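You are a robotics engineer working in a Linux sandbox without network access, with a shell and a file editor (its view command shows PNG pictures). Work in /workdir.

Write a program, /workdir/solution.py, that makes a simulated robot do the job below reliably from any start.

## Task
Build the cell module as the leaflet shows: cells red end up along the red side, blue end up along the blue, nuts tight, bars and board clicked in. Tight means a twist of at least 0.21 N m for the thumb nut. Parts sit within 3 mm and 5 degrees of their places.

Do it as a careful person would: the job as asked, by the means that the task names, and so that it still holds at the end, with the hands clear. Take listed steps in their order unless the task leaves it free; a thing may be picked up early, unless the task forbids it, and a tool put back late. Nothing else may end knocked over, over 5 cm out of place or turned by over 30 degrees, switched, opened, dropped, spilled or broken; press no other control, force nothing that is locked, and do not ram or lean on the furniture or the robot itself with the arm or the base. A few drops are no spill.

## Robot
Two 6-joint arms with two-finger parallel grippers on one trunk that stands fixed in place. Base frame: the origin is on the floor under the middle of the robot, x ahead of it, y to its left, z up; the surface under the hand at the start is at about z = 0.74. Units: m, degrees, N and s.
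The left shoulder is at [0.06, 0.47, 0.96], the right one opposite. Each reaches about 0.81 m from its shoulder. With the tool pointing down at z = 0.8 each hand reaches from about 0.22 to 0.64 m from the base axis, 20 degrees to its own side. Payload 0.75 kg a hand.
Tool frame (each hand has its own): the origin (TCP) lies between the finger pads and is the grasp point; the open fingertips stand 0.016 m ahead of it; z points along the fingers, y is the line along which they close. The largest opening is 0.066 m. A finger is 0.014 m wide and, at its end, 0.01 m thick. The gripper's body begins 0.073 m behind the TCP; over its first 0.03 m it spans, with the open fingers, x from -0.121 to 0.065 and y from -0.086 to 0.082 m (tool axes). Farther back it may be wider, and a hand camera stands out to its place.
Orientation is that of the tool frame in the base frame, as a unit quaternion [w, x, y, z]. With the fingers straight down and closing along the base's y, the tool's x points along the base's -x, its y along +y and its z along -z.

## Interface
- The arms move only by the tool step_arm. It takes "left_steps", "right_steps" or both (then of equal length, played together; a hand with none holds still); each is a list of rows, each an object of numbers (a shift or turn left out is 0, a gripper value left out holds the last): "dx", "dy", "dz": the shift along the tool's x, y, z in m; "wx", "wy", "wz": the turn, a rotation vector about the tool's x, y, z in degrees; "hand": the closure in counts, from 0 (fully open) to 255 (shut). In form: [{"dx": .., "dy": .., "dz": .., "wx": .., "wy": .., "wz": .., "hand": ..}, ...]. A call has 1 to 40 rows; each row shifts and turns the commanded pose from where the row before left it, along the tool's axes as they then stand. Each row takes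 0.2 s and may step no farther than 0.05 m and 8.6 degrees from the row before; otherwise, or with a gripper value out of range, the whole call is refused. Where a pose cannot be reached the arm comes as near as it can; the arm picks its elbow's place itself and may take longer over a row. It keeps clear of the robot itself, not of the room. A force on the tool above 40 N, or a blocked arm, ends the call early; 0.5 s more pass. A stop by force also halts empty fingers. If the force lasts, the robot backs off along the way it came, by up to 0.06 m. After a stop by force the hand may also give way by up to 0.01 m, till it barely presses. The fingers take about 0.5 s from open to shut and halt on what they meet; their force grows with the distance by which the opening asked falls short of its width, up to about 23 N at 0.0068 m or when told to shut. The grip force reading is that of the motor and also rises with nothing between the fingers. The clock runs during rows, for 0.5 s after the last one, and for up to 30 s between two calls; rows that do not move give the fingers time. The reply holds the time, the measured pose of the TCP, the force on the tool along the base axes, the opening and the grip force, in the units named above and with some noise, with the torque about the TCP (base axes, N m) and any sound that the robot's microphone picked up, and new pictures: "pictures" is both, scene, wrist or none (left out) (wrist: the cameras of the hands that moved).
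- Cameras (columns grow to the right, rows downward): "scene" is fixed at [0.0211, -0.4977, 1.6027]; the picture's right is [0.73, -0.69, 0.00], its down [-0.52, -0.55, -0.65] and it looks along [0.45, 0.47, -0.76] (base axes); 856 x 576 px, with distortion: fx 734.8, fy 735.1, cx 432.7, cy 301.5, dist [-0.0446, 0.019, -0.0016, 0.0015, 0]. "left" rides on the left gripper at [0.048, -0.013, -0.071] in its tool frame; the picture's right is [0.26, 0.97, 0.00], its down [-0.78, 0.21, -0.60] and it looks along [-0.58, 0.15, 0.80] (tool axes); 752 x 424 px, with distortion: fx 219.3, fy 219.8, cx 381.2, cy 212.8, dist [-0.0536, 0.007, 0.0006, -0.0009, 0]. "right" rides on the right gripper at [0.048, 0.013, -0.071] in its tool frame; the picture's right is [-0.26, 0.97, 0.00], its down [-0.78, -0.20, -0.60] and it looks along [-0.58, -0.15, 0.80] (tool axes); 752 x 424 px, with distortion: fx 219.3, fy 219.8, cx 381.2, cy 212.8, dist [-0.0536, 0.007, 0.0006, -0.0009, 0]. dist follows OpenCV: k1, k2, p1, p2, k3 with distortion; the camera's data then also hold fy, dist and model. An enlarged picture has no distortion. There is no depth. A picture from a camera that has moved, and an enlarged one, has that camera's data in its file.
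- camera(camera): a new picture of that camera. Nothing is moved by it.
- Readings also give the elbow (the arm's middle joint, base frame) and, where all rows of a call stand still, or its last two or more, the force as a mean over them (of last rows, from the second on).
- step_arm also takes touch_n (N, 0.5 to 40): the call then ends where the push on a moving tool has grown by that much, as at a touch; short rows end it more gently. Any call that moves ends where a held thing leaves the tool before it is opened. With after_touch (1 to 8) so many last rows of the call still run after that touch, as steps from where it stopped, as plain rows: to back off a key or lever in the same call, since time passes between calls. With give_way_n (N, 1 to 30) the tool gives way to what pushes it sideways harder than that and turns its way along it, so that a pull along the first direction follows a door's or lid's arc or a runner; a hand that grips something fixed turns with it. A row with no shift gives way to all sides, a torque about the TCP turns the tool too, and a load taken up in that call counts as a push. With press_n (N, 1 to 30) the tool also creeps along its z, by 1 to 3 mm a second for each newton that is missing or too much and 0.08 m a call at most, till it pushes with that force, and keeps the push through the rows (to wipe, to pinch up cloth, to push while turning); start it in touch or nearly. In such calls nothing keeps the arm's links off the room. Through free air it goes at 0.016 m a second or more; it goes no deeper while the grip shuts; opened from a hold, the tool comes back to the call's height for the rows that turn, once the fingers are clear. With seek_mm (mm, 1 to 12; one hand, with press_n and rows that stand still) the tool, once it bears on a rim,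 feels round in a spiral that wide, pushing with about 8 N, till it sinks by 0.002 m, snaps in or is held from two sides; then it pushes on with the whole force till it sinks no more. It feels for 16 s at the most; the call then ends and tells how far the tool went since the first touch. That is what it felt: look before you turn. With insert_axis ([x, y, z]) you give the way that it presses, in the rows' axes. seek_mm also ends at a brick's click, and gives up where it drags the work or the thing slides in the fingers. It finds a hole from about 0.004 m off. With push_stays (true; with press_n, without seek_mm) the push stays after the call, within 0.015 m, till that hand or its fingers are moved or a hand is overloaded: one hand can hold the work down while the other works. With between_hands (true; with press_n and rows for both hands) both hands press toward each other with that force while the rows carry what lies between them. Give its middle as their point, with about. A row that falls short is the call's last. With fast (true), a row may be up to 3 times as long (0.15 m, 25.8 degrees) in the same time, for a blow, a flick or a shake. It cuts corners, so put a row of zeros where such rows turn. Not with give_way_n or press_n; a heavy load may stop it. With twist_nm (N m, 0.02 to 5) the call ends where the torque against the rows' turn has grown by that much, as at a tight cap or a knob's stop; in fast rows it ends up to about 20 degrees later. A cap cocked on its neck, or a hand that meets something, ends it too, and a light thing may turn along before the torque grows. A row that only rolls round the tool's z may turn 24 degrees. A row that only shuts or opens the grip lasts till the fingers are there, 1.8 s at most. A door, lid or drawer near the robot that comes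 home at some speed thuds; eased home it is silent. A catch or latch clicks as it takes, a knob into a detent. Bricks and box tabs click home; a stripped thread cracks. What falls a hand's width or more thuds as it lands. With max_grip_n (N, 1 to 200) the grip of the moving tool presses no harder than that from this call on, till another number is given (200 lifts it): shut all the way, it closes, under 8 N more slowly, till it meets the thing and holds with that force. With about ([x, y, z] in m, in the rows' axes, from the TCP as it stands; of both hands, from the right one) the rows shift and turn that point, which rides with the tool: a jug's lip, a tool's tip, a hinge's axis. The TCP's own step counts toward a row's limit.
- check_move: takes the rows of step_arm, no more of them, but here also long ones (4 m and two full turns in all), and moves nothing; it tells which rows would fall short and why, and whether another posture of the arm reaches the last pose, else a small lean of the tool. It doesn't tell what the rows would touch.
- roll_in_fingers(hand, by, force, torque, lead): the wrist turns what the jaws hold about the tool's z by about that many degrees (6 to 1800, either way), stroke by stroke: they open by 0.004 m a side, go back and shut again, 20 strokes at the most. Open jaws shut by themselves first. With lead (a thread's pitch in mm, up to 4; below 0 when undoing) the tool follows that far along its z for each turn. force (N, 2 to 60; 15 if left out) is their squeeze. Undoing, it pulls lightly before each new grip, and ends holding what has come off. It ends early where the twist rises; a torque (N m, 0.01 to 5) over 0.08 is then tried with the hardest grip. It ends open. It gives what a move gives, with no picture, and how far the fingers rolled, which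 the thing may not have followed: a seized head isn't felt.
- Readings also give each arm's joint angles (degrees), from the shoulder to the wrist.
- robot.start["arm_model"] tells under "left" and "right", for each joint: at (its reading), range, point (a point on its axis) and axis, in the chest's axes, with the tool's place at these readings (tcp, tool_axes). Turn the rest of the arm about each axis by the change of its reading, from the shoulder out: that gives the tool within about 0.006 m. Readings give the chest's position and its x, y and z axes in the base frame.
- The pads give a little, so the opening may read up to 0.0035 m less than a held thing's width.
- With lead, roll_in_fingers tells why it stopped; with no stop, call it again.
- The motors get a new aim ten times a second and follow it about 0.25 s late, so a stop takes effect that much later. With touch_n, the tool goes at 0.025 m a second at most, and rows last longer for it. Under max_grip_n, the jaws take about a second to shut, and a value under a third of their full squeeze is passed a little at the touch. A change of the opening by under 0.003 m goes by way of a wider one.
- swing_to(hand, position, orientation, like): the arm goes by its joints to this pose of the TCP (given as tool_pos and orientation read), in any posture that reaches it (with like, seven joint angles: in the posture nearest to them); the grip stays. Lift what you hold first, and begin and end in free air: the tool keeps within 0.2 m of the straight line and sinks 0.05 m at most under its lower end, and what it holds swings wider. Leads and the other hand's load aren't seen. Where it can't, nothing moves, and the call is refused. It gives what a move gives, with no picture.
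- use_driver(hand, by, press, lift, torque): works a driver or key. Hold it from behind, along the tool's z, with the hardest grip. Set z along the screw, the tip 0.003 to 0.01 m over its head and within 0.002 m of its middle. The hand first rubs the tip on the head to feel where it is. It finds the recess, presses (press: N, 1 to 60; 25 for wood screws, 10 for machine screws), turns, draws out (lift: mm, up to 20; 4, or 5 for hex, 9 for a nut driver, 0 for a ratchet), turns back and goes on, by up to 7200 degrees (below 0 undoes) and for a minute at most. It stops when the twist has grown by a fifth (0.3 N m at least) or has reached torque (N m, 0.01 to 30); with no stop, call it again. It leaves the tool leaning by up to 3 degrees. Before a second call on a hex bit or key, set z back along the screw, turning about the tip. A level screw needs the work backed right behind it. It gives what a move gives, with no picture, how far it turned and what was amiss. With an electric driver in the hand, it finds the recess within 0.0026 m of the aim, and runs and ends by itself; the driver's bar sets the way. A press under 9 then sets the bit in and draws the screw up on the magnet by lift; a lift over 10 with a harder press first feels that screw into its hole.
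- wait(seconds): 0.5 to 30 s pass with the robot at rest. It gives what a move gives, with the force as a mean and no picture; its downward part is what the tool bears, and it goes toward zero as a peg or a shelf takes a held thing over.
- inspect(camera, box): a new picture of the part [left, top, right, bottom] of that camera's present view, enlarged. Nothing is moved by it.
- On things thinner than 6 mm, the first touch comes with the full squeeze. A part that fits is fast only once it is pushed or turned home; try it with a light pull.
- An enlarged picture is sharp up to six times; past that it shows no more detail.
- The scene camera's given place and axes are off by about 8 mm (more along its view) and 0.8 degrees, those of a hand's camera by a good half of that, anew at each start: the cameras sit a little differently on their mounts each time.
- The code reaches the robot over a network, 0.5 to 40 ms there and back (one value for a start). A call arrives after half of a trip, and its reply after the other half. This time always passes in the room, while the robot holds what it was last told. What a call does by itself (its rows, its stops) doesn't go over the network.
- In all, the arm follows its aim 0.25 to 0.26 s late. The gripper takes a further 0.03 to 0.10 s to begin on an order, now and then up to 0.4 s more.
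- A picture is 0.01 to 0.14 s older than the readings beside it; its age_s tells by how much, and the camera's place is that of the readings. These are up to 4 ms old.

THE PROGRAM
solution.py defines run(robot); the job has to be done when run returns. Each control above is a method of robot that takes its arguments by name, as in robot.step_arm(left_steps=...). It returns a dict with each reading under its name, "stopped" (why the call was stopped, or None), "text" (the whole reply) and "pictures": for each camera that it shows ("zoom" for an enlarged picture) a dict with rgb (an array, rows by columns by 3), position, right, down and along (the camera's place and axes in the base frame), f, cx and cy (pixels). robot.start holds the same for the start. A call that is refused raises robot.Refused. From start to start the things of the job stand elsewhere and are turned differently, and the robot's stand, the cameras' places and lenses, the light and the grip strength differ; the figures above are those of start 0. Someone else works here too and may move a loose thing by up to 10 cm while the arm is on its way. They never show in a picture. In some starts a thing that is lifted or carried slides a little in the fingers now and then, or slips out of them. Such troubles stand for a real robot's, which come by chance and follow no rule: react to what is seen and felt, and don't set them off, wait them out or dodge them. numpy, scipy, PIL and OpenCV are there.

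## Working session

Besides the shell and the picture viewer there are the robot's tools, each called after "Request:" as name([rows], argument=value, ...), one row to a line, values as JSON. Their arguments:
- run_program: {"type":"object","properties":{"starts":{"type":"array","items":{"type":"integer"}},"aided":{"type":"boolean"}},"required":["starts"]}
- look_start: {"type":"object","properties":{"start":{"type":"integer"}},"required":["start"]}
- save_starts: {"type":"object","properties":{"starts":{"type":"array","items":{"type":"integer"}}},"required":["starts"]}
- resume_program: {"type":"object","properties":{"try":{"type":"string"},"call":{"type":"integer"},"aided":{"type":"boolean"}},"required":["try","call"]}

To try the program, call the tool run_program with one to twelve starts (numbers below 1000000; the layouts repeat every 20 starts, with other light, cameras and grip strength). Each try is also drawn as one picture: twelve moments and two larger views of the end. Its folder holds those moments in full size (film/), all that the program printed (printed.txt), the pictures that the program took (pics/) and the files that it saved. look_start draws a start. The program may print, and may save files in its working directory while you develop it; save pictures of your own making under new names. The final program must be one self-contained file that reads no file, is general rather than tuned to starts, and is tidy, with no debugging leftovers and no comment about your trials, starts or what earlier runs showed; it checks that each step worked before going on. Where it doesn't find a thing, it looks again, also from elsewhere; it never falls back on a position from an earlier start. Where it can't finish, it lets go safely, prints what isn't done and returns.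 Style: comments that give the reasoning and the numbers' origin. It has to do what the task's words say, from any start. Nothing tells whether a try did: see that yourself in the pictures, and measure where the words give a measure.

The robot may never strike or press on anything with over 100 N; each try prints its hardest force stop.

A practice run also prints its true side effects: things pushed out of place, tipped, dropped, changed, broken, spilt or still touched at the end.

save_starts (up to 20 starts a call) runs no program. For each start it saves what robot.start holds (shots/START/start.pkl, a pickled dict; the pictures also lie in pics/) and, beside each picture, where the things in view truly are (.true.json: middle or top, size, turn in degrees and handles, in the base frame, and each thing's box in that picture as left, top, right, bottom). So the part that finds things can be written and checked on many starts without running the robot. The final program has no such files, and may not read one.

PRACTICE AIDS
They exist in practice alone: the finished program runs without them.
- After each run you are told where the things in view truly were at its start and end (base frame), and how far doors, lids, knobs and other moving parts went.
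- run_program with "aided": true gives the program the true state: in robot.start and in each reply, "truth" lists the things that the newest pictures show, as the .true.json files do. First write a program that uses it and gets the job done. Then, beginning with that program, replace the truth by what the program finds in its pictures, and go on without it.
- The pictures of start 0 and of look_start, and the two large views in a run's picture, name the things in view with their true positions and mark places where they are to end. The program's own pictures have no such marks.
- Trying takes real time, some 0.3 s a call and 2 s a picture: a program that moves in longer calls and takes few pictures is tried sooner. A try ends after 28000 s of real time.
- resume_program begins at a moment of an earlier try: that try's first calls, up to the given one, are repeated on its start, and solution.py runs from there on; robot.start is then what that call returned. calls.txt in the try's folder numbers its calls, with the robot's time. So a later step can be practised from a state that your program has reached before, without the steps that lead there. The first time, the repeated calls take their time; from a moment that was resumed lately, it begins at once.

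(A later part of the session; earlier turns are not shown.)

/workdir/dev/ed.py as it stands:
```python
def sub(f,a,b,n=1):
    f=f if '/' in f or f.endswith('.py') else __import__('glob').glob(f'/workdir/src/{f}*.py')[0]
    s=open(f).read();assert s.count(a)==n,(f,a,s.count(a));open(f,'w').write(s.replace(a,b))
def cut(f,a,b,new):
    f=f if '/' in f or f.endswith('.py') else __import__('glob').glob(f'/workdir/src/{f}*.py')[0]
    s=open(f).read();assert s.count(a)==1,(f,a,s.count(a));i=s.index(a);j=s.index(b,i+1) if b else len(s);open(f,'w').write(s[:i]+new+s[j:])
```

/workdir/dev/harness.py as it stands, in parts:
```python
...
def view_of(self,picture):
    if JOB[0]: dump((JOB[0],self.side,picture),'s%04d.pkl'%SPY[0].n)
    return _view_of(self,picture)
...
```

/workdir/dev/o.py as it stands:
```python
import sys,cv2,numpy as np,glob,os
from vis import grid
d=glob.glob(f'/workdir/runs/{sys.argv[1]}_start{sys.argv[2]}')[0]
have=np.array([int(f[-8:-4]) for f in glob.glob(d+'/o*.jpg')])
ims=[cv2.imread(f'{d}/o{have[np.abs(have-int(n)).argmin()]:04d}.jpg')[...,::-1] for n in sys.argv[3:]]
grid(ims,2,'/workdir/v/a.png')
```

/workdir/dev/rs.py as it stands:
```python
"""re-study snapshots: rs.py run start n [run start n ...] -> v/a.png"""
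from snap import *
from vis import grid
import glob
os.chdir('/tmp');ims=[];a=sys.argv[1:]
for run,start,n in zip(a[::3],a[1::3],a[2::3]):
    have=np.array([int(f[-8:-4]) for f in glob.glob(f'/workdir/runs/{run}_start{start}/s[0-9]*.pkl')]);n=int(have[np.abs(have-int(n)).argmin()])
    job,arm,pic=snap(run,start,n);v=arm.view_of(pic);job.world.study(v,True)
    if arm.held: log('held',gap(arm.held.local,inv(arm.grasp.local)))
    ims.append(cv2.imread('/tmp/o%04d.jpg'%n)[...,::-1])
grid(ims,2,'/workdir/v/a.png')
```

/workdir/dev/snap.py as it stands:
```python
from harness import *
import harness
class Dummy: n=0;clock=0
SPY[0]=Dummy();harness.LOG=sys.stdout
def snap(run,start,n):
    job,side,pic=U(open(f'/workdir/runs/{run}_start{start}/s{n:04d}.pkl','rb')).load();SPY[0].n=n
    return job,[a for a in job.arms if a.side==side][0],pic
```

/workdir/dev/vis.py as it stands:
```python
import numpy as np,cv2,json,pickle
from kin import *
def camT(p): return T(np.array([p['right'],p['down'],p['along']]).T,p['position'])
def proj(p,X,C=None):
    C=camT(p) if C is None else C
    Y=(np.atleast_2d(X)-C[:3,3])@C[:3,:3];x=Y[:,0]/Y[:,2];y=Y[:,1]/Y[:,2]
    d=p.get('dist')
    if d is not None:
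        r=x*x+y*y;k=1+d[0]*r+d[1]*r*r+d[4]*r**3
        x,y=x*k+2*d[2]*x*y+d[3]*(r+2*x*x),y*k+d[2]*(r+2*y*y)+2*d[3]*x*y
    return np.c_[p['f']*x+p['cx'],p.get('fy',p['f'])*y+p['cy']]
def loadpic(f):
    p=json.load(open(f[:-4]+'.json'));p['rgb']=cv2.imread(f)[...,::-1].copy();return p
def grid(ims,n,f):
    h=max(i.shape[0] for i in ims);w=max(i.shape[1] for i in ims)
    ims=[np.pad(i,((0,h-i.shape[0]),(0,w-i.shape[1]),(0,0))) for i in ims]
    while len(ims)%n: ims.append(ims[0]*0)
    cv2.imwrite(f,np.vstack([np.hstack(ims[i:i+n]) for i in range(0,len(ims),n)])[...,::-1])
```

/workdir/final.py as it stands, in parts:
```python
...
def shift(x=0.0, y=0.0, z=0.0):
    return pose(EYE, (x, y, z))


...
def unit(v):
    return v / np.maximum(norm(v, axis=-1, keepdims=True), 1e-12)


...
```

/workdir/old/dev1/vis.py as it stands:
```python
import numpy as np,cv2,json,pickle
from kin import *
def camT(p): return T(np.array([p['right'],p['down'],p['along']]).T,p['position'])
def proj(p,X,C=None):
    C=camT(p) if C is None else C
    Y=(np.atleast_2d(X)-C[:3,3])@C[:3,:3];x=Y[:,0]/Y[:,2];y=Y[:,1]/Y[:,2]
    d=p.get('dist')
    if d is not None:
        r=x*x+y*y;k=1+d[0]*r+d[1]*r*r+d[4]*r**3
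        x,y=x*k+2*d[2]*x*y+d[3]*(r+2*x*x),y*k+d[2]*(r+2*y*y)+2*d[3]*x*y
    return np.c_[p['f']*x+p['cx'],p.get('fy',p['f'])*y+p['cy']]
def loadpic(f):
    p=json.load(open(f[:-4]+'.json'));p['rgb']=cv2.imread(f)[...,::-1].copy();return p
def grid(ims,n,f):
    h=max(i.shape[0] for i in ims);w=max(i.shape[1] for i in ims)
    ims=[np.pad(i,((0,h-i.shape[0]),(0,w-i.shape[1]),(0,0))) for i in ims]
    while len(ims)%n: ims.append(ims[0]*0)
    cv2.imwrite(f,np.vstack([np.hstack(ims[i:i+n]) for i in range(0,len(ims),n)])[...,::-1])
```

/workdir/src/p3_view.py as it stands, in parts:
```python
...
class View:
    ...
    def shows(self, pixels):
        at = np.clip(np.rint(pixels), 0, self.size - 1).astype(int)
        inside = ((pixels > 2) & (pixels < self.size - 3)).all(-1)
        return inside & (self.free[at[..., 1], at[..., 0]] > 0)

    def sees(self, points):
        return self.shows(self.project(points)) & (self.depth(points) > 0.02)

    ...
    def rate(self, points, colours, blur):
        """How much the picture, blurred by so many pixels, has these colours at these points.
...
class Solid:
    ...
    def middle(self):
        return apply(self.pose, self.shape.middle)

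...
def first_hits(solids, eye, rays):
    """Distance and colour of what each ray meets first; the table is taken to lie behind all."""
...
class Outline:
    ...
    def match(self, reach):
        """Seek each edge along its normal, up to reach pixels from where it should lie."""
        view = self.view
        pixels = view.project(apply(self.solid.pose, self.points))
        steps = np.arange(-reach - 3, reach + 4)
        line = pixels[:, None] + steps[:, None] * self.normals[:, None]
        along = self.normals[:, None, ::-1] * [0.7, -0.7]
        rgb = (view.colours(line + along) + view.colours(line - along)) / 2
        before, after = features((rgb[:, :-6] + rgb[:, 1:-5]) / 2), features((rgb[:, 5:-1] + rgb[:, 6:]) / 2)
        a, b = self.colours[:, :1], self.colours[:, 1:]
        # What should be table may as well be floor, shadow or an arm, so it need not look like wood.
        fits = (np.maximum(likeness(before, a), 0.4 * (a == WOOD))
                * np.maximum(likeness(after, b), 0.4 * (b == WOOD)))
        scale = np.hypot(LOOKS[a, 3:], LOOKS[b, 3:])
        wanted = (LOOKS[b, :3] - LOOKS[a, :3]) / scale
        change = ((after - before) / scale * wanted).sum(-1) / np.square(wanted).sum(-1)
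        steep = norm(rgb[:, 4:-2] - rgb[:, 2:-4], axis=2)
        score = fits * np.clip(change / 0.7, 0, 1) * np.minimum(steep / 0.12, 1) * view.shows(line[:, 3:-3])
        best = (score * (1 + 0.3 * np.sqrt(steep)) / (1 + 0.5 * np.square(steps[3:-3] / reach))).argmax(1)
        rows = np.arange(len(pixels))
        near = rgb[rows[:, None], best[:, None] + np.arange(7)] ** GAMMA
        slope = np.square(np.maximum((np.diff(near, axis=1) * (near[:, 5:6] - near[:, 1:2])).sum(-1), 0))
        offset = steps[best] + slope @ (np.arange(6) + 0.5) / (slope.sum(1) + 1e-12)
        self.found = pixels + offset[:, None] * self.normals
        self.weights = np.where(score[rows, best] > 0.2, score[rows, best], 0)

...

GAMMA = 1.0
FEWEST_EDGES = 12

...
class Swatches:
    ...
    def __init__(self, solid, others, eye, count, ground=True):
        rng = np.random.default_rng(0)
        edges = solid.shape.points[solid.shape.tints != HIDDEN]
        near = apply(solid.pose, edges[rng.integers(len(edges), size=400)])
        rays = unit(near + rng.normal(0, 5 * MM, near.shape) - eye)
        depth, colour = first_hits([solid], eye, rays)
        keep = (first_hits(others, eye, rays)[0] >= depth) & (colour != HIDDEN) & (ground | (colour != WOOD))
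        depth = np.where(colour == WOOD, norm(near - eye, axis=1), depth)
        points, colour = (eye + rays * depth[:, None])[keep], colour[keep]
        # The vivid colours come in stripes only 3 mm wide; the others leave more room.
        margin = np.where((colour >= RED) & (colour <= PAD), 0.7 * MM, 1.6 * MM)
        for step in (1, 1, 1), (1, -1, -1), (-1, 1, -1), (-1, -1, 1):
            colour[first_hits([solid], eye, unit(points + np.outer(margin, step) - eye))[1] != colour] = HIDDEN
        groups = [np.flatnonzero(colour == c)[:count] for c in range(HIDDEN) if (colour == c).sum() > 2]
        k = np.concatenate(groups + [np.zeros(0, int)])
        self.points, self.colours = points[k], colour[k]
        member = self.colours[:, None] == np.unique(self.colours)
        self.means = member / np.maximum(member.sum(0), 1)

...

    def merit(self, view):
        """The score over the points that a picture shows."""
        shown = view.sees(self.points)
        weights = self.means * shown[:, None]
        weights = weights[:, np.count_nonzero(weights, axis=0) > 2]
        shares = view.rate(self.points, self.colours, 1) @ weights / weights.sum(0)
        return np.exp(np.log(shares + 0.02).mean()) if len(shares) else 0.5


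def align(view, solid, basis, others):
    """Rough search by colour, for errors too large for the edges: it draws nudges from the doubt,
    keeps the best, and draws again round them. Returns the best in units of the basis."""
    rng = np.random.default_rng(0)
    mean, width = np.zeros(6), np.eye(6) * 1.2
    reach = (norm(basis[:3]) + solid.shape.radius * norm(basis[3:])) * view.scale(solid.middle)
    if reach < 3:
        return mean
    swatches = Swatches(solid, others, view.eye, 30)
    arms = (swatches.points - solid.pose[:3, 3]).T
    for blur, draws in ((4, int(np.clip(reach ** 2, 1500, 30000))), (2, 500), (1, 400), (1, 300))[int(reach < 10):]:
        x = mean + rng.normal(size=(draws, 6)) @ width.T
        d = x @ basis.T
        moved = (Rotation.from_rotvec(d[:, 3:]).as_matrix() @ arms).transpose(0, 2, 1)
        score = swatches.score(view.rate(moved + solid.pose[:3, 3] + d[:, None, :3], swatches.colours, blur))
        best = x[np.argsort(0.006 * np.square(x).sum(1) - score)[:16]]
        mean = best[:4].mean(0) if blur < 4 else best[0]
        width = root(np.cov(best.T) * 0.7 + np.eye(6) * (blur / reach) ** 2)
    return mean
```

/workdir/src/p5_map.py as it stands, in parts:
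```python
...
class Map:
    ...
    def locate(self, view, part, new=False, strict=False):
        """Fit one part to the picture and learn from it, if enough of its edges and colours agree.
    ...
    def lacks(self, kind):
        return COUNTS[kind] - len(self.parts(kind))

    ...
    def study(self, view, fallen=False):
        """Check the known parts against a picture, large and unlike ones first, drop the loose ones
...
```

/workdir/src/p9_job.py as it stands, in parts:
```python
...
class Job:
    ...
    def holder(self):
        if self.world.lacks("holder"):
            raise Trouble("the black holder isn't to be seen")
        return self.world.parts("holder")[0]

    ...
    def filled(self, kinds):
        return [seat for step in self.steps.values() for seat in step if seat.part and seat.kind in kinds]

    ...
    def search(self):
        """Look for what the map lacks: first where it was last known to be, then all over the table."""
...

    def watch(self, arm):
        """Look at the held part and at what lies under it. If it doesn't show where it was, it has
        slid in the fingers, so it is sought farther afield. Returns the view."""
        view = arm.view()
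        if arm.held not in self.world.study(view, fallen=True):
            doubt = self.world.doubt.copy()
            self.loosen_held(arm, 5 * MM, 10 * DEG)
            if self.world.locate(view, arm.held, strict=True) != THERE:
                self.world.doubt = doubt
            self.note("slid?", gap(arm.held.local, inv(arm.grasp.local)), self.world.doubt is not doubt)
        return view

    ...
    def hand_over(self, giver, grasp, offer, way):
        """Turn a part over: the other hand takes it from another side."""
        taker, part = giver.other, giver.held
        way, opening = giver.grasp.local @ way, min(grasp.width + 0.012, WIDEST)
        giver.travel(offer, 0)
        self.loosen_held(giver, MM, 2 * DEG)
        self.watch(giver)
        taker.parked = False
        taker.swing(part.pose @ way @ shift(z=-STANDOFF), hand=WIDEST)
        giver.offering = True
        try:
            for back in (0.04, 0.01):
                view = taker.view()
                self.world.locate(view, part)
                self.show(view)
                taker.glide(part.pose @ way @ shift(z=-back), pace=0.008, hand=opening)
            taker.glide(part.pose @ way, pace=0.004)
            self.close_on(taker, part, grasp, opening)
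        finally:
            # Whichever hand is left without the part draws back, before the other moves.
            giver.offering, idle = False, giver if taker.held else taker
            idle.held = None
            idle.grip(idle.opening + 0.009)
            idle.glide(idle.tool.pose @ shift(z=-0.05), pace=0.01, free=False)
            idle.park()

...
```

```bash
cd /workdir/dev; cat > t10.py <<'EOF'
"""shift the holder along itself and see whether a study brings it back"""
from snap import *
import glob,io
os.chdir('/tmp');harness.show=lambda v:None
rng=np.random.default_rng(1)
files=sorted(glob.glob('/workdir/runs/021_start*/s[0-9]*.pkl'))
for f in files[int(sys.argv[1])::int(sys.argv[2])]:
    start,n=re.search(r'start(\d+)/s(\d+)',f).groups();n=int(n)
    out=[]
    for d in (0,rng.choice([-1,1])*rng.uniform(6,25)):
        try: job,arm,pic=snap('021',start,n)
        except Exception as e: break
        if job.world.lacks('holder') or arm.other.offering: break
        h=job.holder;h.local=h.local@shift(d*MM);buf=harness.LOG=io.StringIO()
        v=arm.view_of(pic);t=time.time();job.world.study(v,True);t=time.time()-t
        tops=[job.world.verdicts.get(p) for p in [h]+[s.part for s in job.filled(['top'])]]
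        if d==0:
            ref=h.pose
            if 'SLIDE' in buf.getvalue(): print(start,n,'FALSE?',buf.getvalue())
            if THERE not in tops: break
        else:
            if job.world.lacks('holder'): print(start,n,'d %.0f'%d,'holder removed');continue
            e=(inv(ref)@job.holder.pose)[0,3]/MM
            print(start,n,'d %.0f left %.1f'%(d,e),tops,'slid' if 'SLIDE' in buf.getvalue() else '','%.1fs'%t,'<<<<' if abs(e)>2 and THERE in tops else '',flush=True)
EOF
(python t10.py 0 4 > /tmp/a0.txt 2>&1 & python t10.py 2 4 > /tmp/a1.txt 2>&1; wait); cat /tmp/a0.txt /tmp/a1.txt
```

```text
10 13 d 9 left 21.0 [3] slid 1.4s <<<<
10 312 d 12 left 13.0 [0]  1.1s 
10 370 d -14 left 0.0 [3] slid 1.4s 
10 427 d -20 left 0.4 [3] slid 2.5s 
10 462 d -16 left -16.2 [0]  1.2s 
11 13 d -12 left -39.2 [3] slid 1.1s <<<<
11 386 d -14 left -13.7 [3]  1.3s <<<<
11 407 d 11 left 0.3 [3] slid 1.2s 
12 18 d -15 left -25.0 [3] slid 1.4s <<<<
13 18 d 16 left 17.6 [3] slid 2.5s <<<<
13 319 d -24 left 0.1 [3] slid 1.4s 
13 366 d -8 left -3.7 [3]  0.9s <<<<
15 259 d 23 left 25.8 [3]  1.2s <<<<
15 311 d -18 left -15.8 [0]  0.7s 
15 341 d -11 left -11.5 [0]  0.6s 
15 388 d 16 left 15.3 [0]  0.7s 
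15 415 FALSE?    SLIDE#415 red bar -5 0.72->0.93 29 27
   look#415 2 top=0.92/0.90/0.7 

15 440 d -22 left -0.2 [0, 3] slid 2.0s 
15 455 d -19 left -0.6 [0, 3] slid 1.1s 
15 477 d 10 left 0.1 [3, 3] slid 1.4s 
15 509 d 21 left 19.5 [0, 3]  1.1s <<<<
15 549 d -8 left -0.6 [3, 3]  0.5s 
15 565 d -22 left -22.1 [0, 3]  0.5s <<<<
15 585 d 23 left 0.3 [3, 3] slid 1.3s 
15 617 d 15 left 0.2 [3, 3] slid 1.2s 
15 689 d 6 left 1.4 [3, 3]  0.5s 
15 762 d -18 left 2.5 [0, 3] slid 0.9s <<<<
15 819 d -22 left -21.1 [0, 3]  1.0s <<<<
15 834 d 11 left -0.4 [3, 3] slid 1.2s 
2 7 FALSE?    SLIDE#7 strip 13.33 0.71->0.94 194 172
   look#7 11 +leaflet=0.91/0.89/1.0 +strip=0.94/0.92/1.0 +nut=1.00/1.00/1.0 +cell=0.91/0.87/0.9 +cell=0.97/0.96/1.0 

2 7 d -21 left -9.0 [3] slid 3.2s <<<<
2 16 d 9 left 7.0 [3]  1.2s <<<<
2 306 d 15 left 14.4 [0]  2.4s 
2 353 FALSE?    SLIDE#353 red bar 15 0.51->0.97 75 72
   look#353 13 +red bar=0.97/1.00/0.8 

2 353 d -14 left -0.2 [3] slid 1.9s 
2 402 d 17 left 16.0 [0]  1.0s 
4 18 d -23 left -0.2 [3] slid 1.8s 
7 13 d -21 left 0.5 [3] slid 1.6s 
7 268 d 7 left 4.5 [3]  1.1s <<<<
7 316 d -13 left -0.5 [3] slid 1.7s 
7 374 d 14 left 0.2 [3] slid 2.4s 
8 480 d -18 left -13.7 [3]  1.7s <<<<
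8 535 d 21 left -0.1 [0, 3] slid 2.2s 
8 550 d -16 left -0.0 [3, 3] slid 1.3s 
8 571 d -10 left 0.2 [3, 3] slid 1.8s 
8 603 d 11 left 0.5 [3, 3]  0.7s 
8 643 d 11 left -0.0 [3, 3] slid 1.3s 
8 658 d -11 left -0.2 [3, 3] slid 2.0s 
8 679 d -20 left -0.2 [3, 3] slid 1.6s 
8 711 d -8 left 0.0 [3, 3]  0.7s 
8 751 d 13 left 0.3 [3, 3] slid 1.3s 
8 822 d -19 left -18.8 [0, 0]  1.7s 
8 898 d -15 left -14.5 [0, 3]  1.0s <<<<
8 913 d -22 left -0.3 [3, 3] slid 2.0s 
8 950 d 15 left 0.4 [0, 3] slid 1.7s 
9 9 FALSE?    SLIDE#9 top -20 0.33->0.92 188 137
   look#9 5 leaflet=0.67/0.91/0.7 +top=0.92/0.97/0.6 +red bar=0.97/0.99/1.0 

9 18 d -10 left -14.9 [3] slid 1.1s <<<<
9 27 d -11 left -9.9 [3] slid 1.8s <<<<
9 35 d -12 left 0.0 [3] slid 1.5s 
9 64 d 21 left 0.2 [3] slid 1.5s 
9 319 d 17 left 17.3 [0]  1.2s 
9 387 d 16 left 15.6 [0]  1.7s 
9 423 d 7 left -0.2 [3] slid 1.6s 
9 490 d -9 left -7.7 [3]  1.2s <<<<
10 18 d 9 left 14.5 [3]  0.6s <<<<
10 319 d 12 left 3.4 [3]  1.6s <<<<
10 354 d 14 left 14.1 [0]  1.1s 
10 375 d -14 left -0.2 [3] slid 1.0s 
10 420 d 16 left 14.2 [0]  2.7s 
10 479 d -16 left -14.8 [0]  1.5s 
11 18 d -12 left -5.5 [3] slid 1.9s <<<<
11 376 d -9 left -8.6 [0]  2.2s 
11 402 d -14 left -0.4 [3] slid 1.9s 
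12 13 d -20 left -19.8 [2]  2.4s 
13 13 d 20 left 0.3 [3] slid 2.3s 
13 312 d 9 left -0.6 [3] slid 1.2s 
13 359 d -24 left -24.5 [0]  1.0s 
15 7 d -8 left -11.0 [3]  3.1s <<<<
15 16 d 18 left 33.9 [3]  3.3s <<<<
15 246 d -18 left 0.5 [3] slid 1.6s 
15 266 d 23 left 0.5 [3] slid 1.6s 
15 295 d -15 left -0.3 [3] slid 1.4s 
15 358 d -11 left -11.8 [0]  0.7s 
15 421 d 20 left 0.1 [3] slid 1.0s 
15 468 d -19 left -0.0 [0, 3] slid 1.1s 
15 489 d 10 left 0.2 [3, 3]  0.5s 
15 529 d 21 left 19.8 [0, 3]  1.2s <<<<
15 577 d -22 left -21.9 [0, 0]  0.3s 
15 597 d 23 left 22.6 [0, 2]  1.1s 
15 637 d 15 left 0.4 [3, 3] slid 1.2s 
15 755 d 6 left 1.5 [3, 3]  0.6s 
15 808 d -18 left -2.1 [3, 3] slid 1.2s <<<<
15 846 d 11 left 0.5 [3, 3] slid 1.2s 
2 292 d 9 left -0.2 [3] slid 1.8s 
2 338 FALSE?    SLIDE#338 red bar 15 0.48->0.97 75 71
   look#338 11 cell=0.28/0.47/0.6 cell=0.93/0.94/0.8 +red bar=0.97/1.00/0.8 

2 338 d 15 left -0.0 [3] slid 1.9s 
2 385 d -14 left -13.9 [0]  0.8s 
4 13 d 19 left 0.8 [3] slid 2.7s 
7 18 d -21 left 1.0 [3] slid 1.6s 
7 251 d -10 left -0.2 [3] slid 1.8s 
7 273 d 7 left 6.4 [3]  0.9s <<<<
7 302 d 22 left 22.0 [3]  2.0s <<<<
7 323 d -13 left -13.5 [2]  2.4s 
7 357 d -9 left -9.6 [3]  1.8s <<<<
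7 379 d 14 left -0.2 [3] slid 1.3s 
8 7 d 11 left 21.4 [3]  2.2s <<<<
8 16 d -14 left -1.7 [3] slid 3.2s 
8 441 d -13 left -13.0 [3] slid 2.3s <<<<
8 516 d 18 left 0.2 [3] slid 1.4s 
8 563 d -16 left -0.0 [3, 3] slid 1.1s 
8 583 d -10 left -0.5 [3, 3]  0.8s 
8 623 d 11 left 0.1 [3, 3] slid 1.8s 
8 671 d -11 left -11.1 [0, 3]  1.2s <<<<
8 691 d -20 left -18.8 [0, 3]  1.2s <<<<
8 731 d -8 left -1.0 [3, 3]  0.7s 
8 816 d 13 left 0.5 [3, 3] slid 1.4s 
8 884 d -19 left -18.4 [0, 3]  1.4s <<<<
8 924 d -22 left -0.5 [3, 3] slid 2.0s 
8 939 d 20 left 19.8 [0, 2]  1.7s 
9 13 d -13 left -12.8 [3] slid 1.6s <<<<
9 40 d -12 left -11.5 [3]  1.0s <<<<
9 49 d -17 left 0.1 [3] slid 1.5s 
9 335 d 17 left 15.4 [0]  1.1s 
9 371 d 23 left 23.7 [0]  1.6s 
9 439 d 7 left 6.5 [3]  1.3s <<<<
9 475 d -10 left -10.1 [3]  1.7s <<<<
```

```bash
cd /workdir; head -40 runs/021_start9/log.txt | cut -c1-260; ls runs/021_start9/s00*.pkl | tr '\n' ' '
```

```text
   look#5 11 +holder=0.99/0.98/1.0 +rack=0.86/0.87/0.8 +strip=0.99/0.95/1.0 +blue bar=1.00/0.99/1.0 +nut=1.00/1.01/1.0 +nut=0.97/0.98/1.0 +cell=1.00/0.97/1.0 +cell=0.94/0.94/1.0 +cell=1.00/0.93/1.0 +cell=1.00/0.90/1.0 +cell=1.00/0.90/0.8 
   look#7 11 +leaflet=0.91/0.91/1.0 +board=1.00/0.79/1.0 +cell=0.92/0.93/1.0 
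   look#9 4 leaflet=0.67/0.91/0.7 +red bar=0.97/0.99/1.0 
   look#11 4 cell=0.50/0.97/1.0 +top=0.96/0.92/1.0 
   look#13 11 leaflet=0.66/0.91/0.9 
   look#16 13 +cell=1.00/0.96/1.0 
   look#22 4 cell=1.00/0.42/0.7 +cell=0.72/0.52/1.0 
CHECKPOINT 24
   look#31 5 leaflet=0.66/0.91/0.7 
   look#35 11 leaflet=0.66/0.88/1.0 
   look#44 4 cell=1.00/0.39/0.8 +cell=0.73/0.54/1.0 
   look#69 2 +cell=0.92/0.93/1.0 
69 t=237 searched []
69 t=237 fetch strip right 32 cost 6.387 (510.9 42.3 762.1)
   look#73 8 cell=0.57/0.53/0.2 
78 t=260 took strip [-1.2 -1.9 0.2|-0.1 0.2 -0.2] 0.0245
   look#80 1 strip=1.00/0.94/1.0 
CHECKPOINT 80
80 t=262 deliver right 32 inf 6.232
   look#84 1 strip=1.00/0.90/0.9 
   bare 1 279
CHECKPOINT 93
93 t=284 fetch strip right 0 cost 0.3389 (551.9 -388.8 762.1)
102 t=298 took strip [0.2 0.2 0.8|-0.1 -0.1 0.0] 0.0246
   look#104 1 strip=1.00/0.98/0.8 
CHECKPOINT 104
104 t=299 deliver right 0 0.3005 inf
   look#108 2 strip=0.99/0.93/0.8 
   look#110 2 strip=1.00/0.99/0.8 
111 t=312 above [-0.1 -1.4 19.3|-0.2 0.1 -0.2]
120 t=318 sunk [1.5 0.3 0.3|0.1 -0.4 0.0] 0
   look#122 2 strip=0.99/0.97/0.8 
122 t=319 seen [-0.6 -0.0 0.1|0.0 0.3 0.0]
126 t=323 left [-0.5 0.2 -0.2|-0.0 0.2 0.0] verdict 3 0
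CHECKPOINT 126
126 t=323 fetch cell right 0 cost 1.094 (433.5 -217.7 775.2)
   look#130 8 cell=0.68/0.91/1.0 
135 t=338 took cell [1.4 -0.1 0.5|0.1 -0.1 0.0] 0.0199
   look#137 4 cell=0.98/0.95/0.7 
CHECKPOINT 137
runs/021_start9/s0005.pkl runs/021_start9/s0007.pkl runs/021_start9/s0009.pkl runs/021_start9/s0011.pkl runs/021_start9/s0013.pkl runs/021_start9/s0016.pkl runs/021_start9/s0018.pkl runs/021_start9/s0020.pkl runs/021_start9/s0022.pkl runs/021_start9/s0024.pkl runs/021_start9/s0027.pkl runs/021_start9/s0029.pkl runs/021_start9/s0031.pkl runs/021_start9/s0033.pkl runs/021_start9/s0035.pkl runs/021_start9/s0038.pkl runs/021_start9/s0040.pkl runs/021_start9/s0042.pkl runs/021_start9/s0044.pkl runs/021_start9/s0046.pkl runs/021_start9/s0049.pkl runs/021_start9/s0051.pkl runs/021_start9/s0053.pkl runs/021_start9/s0055.pkl runs/021_start9/s0058.pkl runs/021_start9/s0061.pkl runs/021_start9/s0064.pkl runs/021_start9/s0067.pkl runs/021_start9/s0069.pkl runs/021_start9/s0073.pkl 
```

```bash
cd /workdir; python dev/o.py 021 9 16 22 44 69
```

```text
(no output)
```

View /workdir/v/a.png

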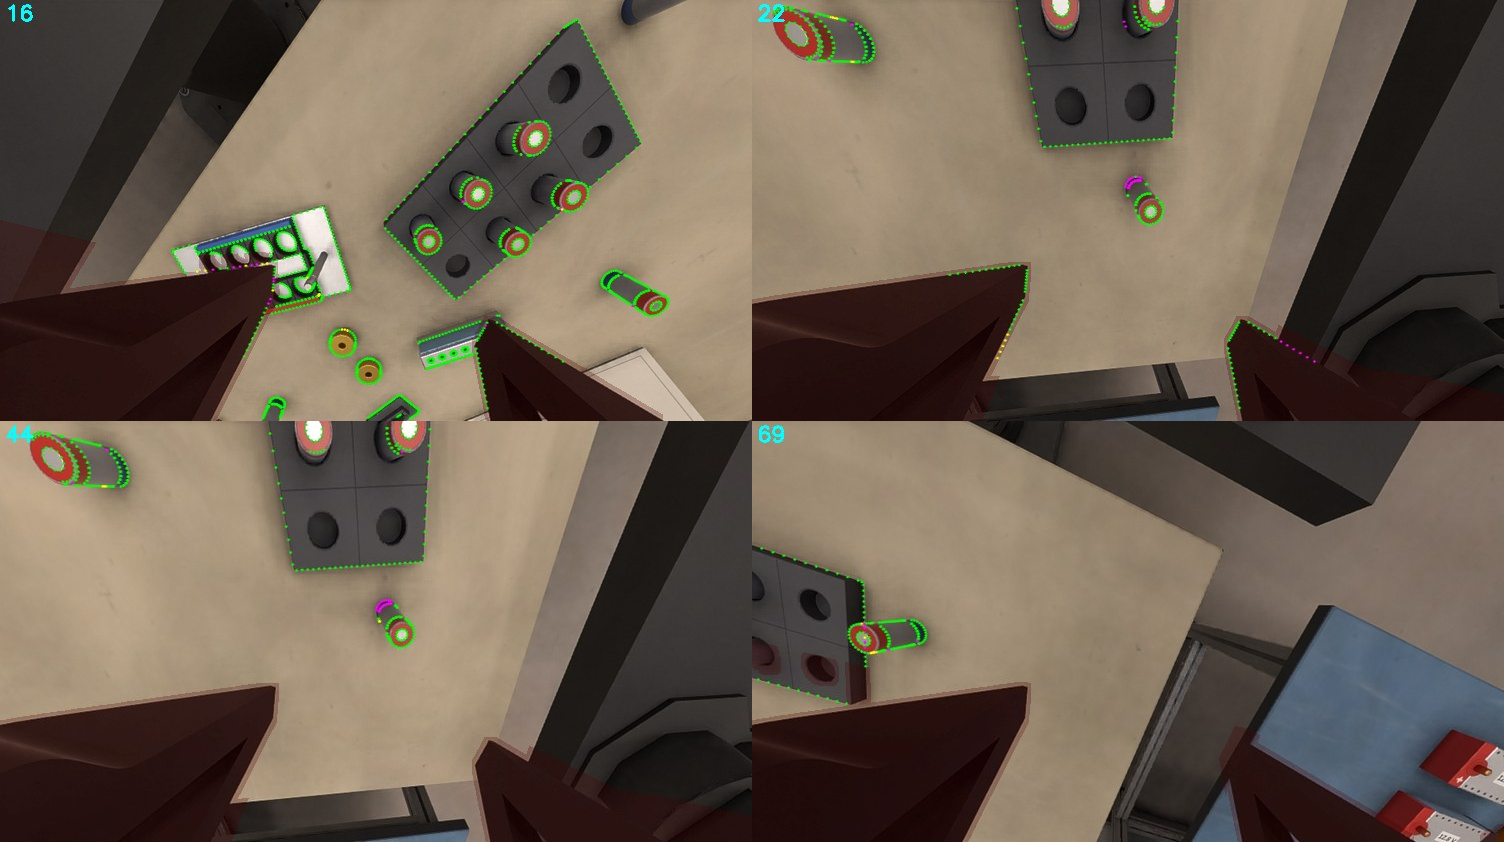

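```bash
cd /workdir; cat > /tmp/e.py <<'EOF'
from ed import *
cut('p9','''    def watch(self, arm):''','''            doubt = self.world.doubt.copy()''','''    def watch(self, arm, table=True):
        """Look at the held part and at what lies under it on the table. If it doesn't show where it was,
        it has slid in the fingers, so it is sought farther afield. Returns the view."""
        view = arm.view()
        if not (arm.held in self.world.study(view, fallen=True) if table else self.world.locate(view, arm.held) == THERE):
''')
sub('p9','self.watch(giver)','self.watch(giver, table=False)')
sub('p3','''            colour[first_hits([solid], eye, unit(points + np.outer(margin, step) - eye))[1] != colour] = HIDDEN
''','''            depth, beside = first_hits([solid], eye, unit(points + np.outer(margin, step) - eye))
            colour[beside != colour] = HIDDEN
            steep |= (beside != WOOD) & (np.abs(depth - norm(points - eye, axis=1)) > GRAZE * margin)
''')
sub('p3','''        for step in (1, 1, 1), (1, -1, -1)''','''        steep = np.zeros(len(points), bool)
        for step in (1, 1, 1), (1, -1, -1)''')
sub('p3','''        self.points, self.colours = points[k], colour[k]
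''','''        self.points, self.colours, self.grazed = points[k], colour[k], steep[k]
''')
sub('p3','''        """The score over the points that a picture shows."""
        shown = view.sees(self.points)
''','''        """The score over the points that a picture shows; a grazed face doesn't show its own colour."""
        shown = view.sees(self.points) & ~self.grazed
''')
sub('p3','GAMMA = 1.0\n','GRAZE = 4\n')
sub('p3',' ** GAMMA','')
EOF
PYTHONPATH=dev python /tmp/e.py; cd dev; cat > t11.py <<'EOF'
"""compare studies of all snapshots under two settings of a global"""
from snap import *
import glob,io
os.chdir('/tmp');harness.show=lambda v:None
files=sorted(glob.glob('/workdir/runs/021_start*/s[0-9]*.pkl'))
rec={}
def rep(self,view,part,o,ag,shown,me):
    if part is not None and ag>.55: rec[part.kind,tuple(np.round(part.middle[:2]/.02).astype(int))]=(round(ag,2),round(me,2))
Map.report=rep
for f in files[int(sys.argv[1])::int(sys.argv[2])]:
    start,n=re.search(r'start(\d+)/s(\d+)',f).groups();n=int(n);res=[]
    for g in (400,4):
        core.GRAZE=g;rec.clear()
        try: job,arm,pic=snap('021',start,n)
        except Exception as e: break
        harness.LOG=io.StringIO();v=arm.view_of(pic);ok=job.world.study(v,n>25)
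        res.append((sorted((p.kind,*np.round(p.middle[:2]/.02).astype(int).tolist()) for p in ok),dict(rec)))
    if len(res)==2 and [k[0] for k in res[0][0]]!=[k[0] for k in res[1][0]]:
        d=set(res[0][0])^set(res[1][0])
        print(start,n,[(k,'+' if k in res[1][0] else '-',res[0][1].get((k[0],k[1:])),res[1][1].get((k[0],k[1:]))) for k in d],flush=True)
EOF
(timeout 560 python t11.py 0 3 > /tmp/a0.txt 2>&1 & timeout 560 python t11.py 1 3 > /tmp/a1.txt 2>&1; wait); cat /tmp/a0.txt /tmp/a1.txt | sed 's/np.float64//g' | cut -c1-250
```

```text
13 20 [(('cell', 23, 14), '-', ((0.89), (0.76)), ((0.89), (0.45)))]
9 44 [(('cell', 19, 15), '+', ((0.73), (0.54)), ((0.73), (0.95)))]
7 22 [(('cell', 17, 12), '+', ((0.66), (0.5)), ((0.66), (0.93)))]
```

```bash
cd /workdir; cat > /tmp/e.py <<'EOF'
from ed import *
cut('p3','''    def merit(self, view):''','''

def align(''','''    def merit(self, view):
        """The score over the points that a picture shows; grazed ones may mirror the table, and can be left out."""
        rates, shown, merits = view.rate(self.points, self.colours, 1), view.sees(self.points), []
        for counted in (shown, shown & ~self.grazed):
            weights = self.means * counted[:, None]
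            weights = weights[:, np.count_nonzero(weights, axis=0) > 2]
            merits += [np.exp(np.log(rates @ weights / weights.sum(0) + 0.02).mean())] if weights.size else []
        return max(merits, default=0.5)
''')
sub('p3','GRAZE = 4\n','')
sub('p3','GRAZE * margin','4 * margin')
EOF
PYTHONPATH=dev python /tmp/e.py; cd dev; python rs.py 021 9 44 021 13 20; (TOPPLE=1 timeout 500 python mock.py 0 2 4 6 > /tmp/a0.txt 2>&1 & TOPPLE=1 timeout 500 python mock.py 1 3 5 7 > /tmp/a1.txt 2>&1; wait); cat /tmp/a0.txt /tmp/a1.txt | cut -c1-700
```

```text
   look#44 5 cell=1.00/0.39/0.8 +cell=0.73/0.95/1.0 
   look#20 4 +cell=0.87/0.90/1.0 +cell=0.79/0.99/1.0 +cell=0.89/0.76/0.8 
0 63s rows 558s low 1000.0   st:>l24H>r0T st:>r0 ce:>r16 ce:>l16 ce:>l8 ce:>l0 ce:>l0H>r0 ce:>l0H>r0 ce:>r16H>l0 ce:>l90H>r0 to:>r0 nu:>r0 nu:>r0H>l0 re:>r0H>l0T re:>l16 bl:>r0 bo:>r0H>l8
2 62s rows 721s low 1000.0   st:>l0H>r24T st:>r0 ce:>l16 ce:>l24(5) ce:>l0T ce:>r0 ce:>l0T ce:>r0 ce:>l0H>r0 ce:>l0H>r0 ce:>l-90H>r0 ce:>r52H>l0T ce:>r0 to:>r0 nu:>r8T nu:>r0 nu:>r40H>l0T nu:>r0 re:>r0H>l0T re:>r0 bl:>r0 bo:>r0H>l-32(12)
4 73s rows 642s low 1000.0   st:>r0H>l24T st:>l0 ce:>l0 ce:>l0 ce:>l0 ce:>l0 ce:>l0H>r-16(4) ce:>l0H>r0T ce:>l0 ce:>l8H>r0T ce:>l0 ce:>l-90H>r0T ce:>l0 to:>r16 nu:>r0H>l0 nu:>r32T nu:>l0 re:>r-24H>l0 bl:>r24(4) !no board lies where a hand can take it  !no board lies where a hand can take it  !no board lies where a hand can take it  !no board lies where a hand can take it  !no board lies where a hand can take it  STOP no board lies where a hand can take it 
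6 54s rows 665s low 1000.0   st:>r0H>l24T st:>r0 ce:>r16 ce:>l0T ce:>r0 ce:>l0T ce:>r0 ce:>l0T ce:>r0 ce:>l0H>r0 ce:>l0H>r0 ce:>l46H>r0 ce:>l-90H>r0 to:>r0 nu:>r0 nu:>r0H>l0T nu:>r0 re:>r0H>l0T re:>r0 bl:>r0 !no board lies where a hand can take it  !no board lies where a hand can take it  !no board lies where a hand can take it  !no board lies where a hand can take it  !no board lies where a hand can take it  STOP no board lies where a hand can take it 
1 65s rows 562s low 1000.0   st:>r0H>l24T st:>l0 ce:>l0 ce:>l0 ce:>l0 ce:>l0 ce:>l0H>r16 ce:>l0H>r8 ce:>l0H>r8 ce:>l-90H>r0 to:>r8 nu:>r32T nu:>l0 nu:>l0H>r0 re:>r24H>l0 bl:>r16 bo:>r16H>l0
3 69s rows 577s low 1000.0   st:>l24H>r0T st:>r0 ce:>r8 ce:>r16 ce:>r16 ce:>r24(6) ce:>l0H>r0 ce:>l0H>r0 ce:>l0H>r0 ce:>l90H>r0 to:>r0 nu:>r8T nu:>r0 nu:>r0H>l0T nu:>r32T nu:>r0 re:>r0H>l0T re:>l32(7) bl:>r0 !no board lies where a hand can take it  !no board lies where a hand can take it  !no board lies where a hand can take it  !no board lies where a hand can take it  !no board lies where a hand can take it  STOP no board lies where a hand can take it 
5 69s rows 691s low 1000.0   st:>l40H>r32T st:>r0 ce:>r16 ce:>l16T ce:>r16 ce:>r24(5) ce:>l16T ce:>r16 ce:>l0H>r0 ce:>l0H>r0 ce:>l0H>r0 ce:>l-90H>r0 to:>r0 nu:>r0 nu:>r0H>l0T nu:>r32T nu:>r0 re:>r0H>l0T re:>l24(6) bl:>r8 bo:>r-8H>l24(5)
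7 50s rows 579s low 1000.0   st:>r16H>l8T st:>l-16(5) ce:>r16 ce:>l16(5) ce:>l16 ce:>l8 ce:>l0H>r0 ce:>l0H>r0 ce:>l32H>r0 ce:>l-90H>r0 to:>r0 nu:>r0 nu:>r0H>l0 re:>r0H>l0T re:>l24(5) bl:>r0 bo:>r0H>l24(4)
```

```bash
cd /workdir; cp -r src old/src_022; cat solution.py
```

```text
import sys
sys.path.insert(0,'/workdir/dev')
from harness import whole
def run(robot): whole(robot)
```

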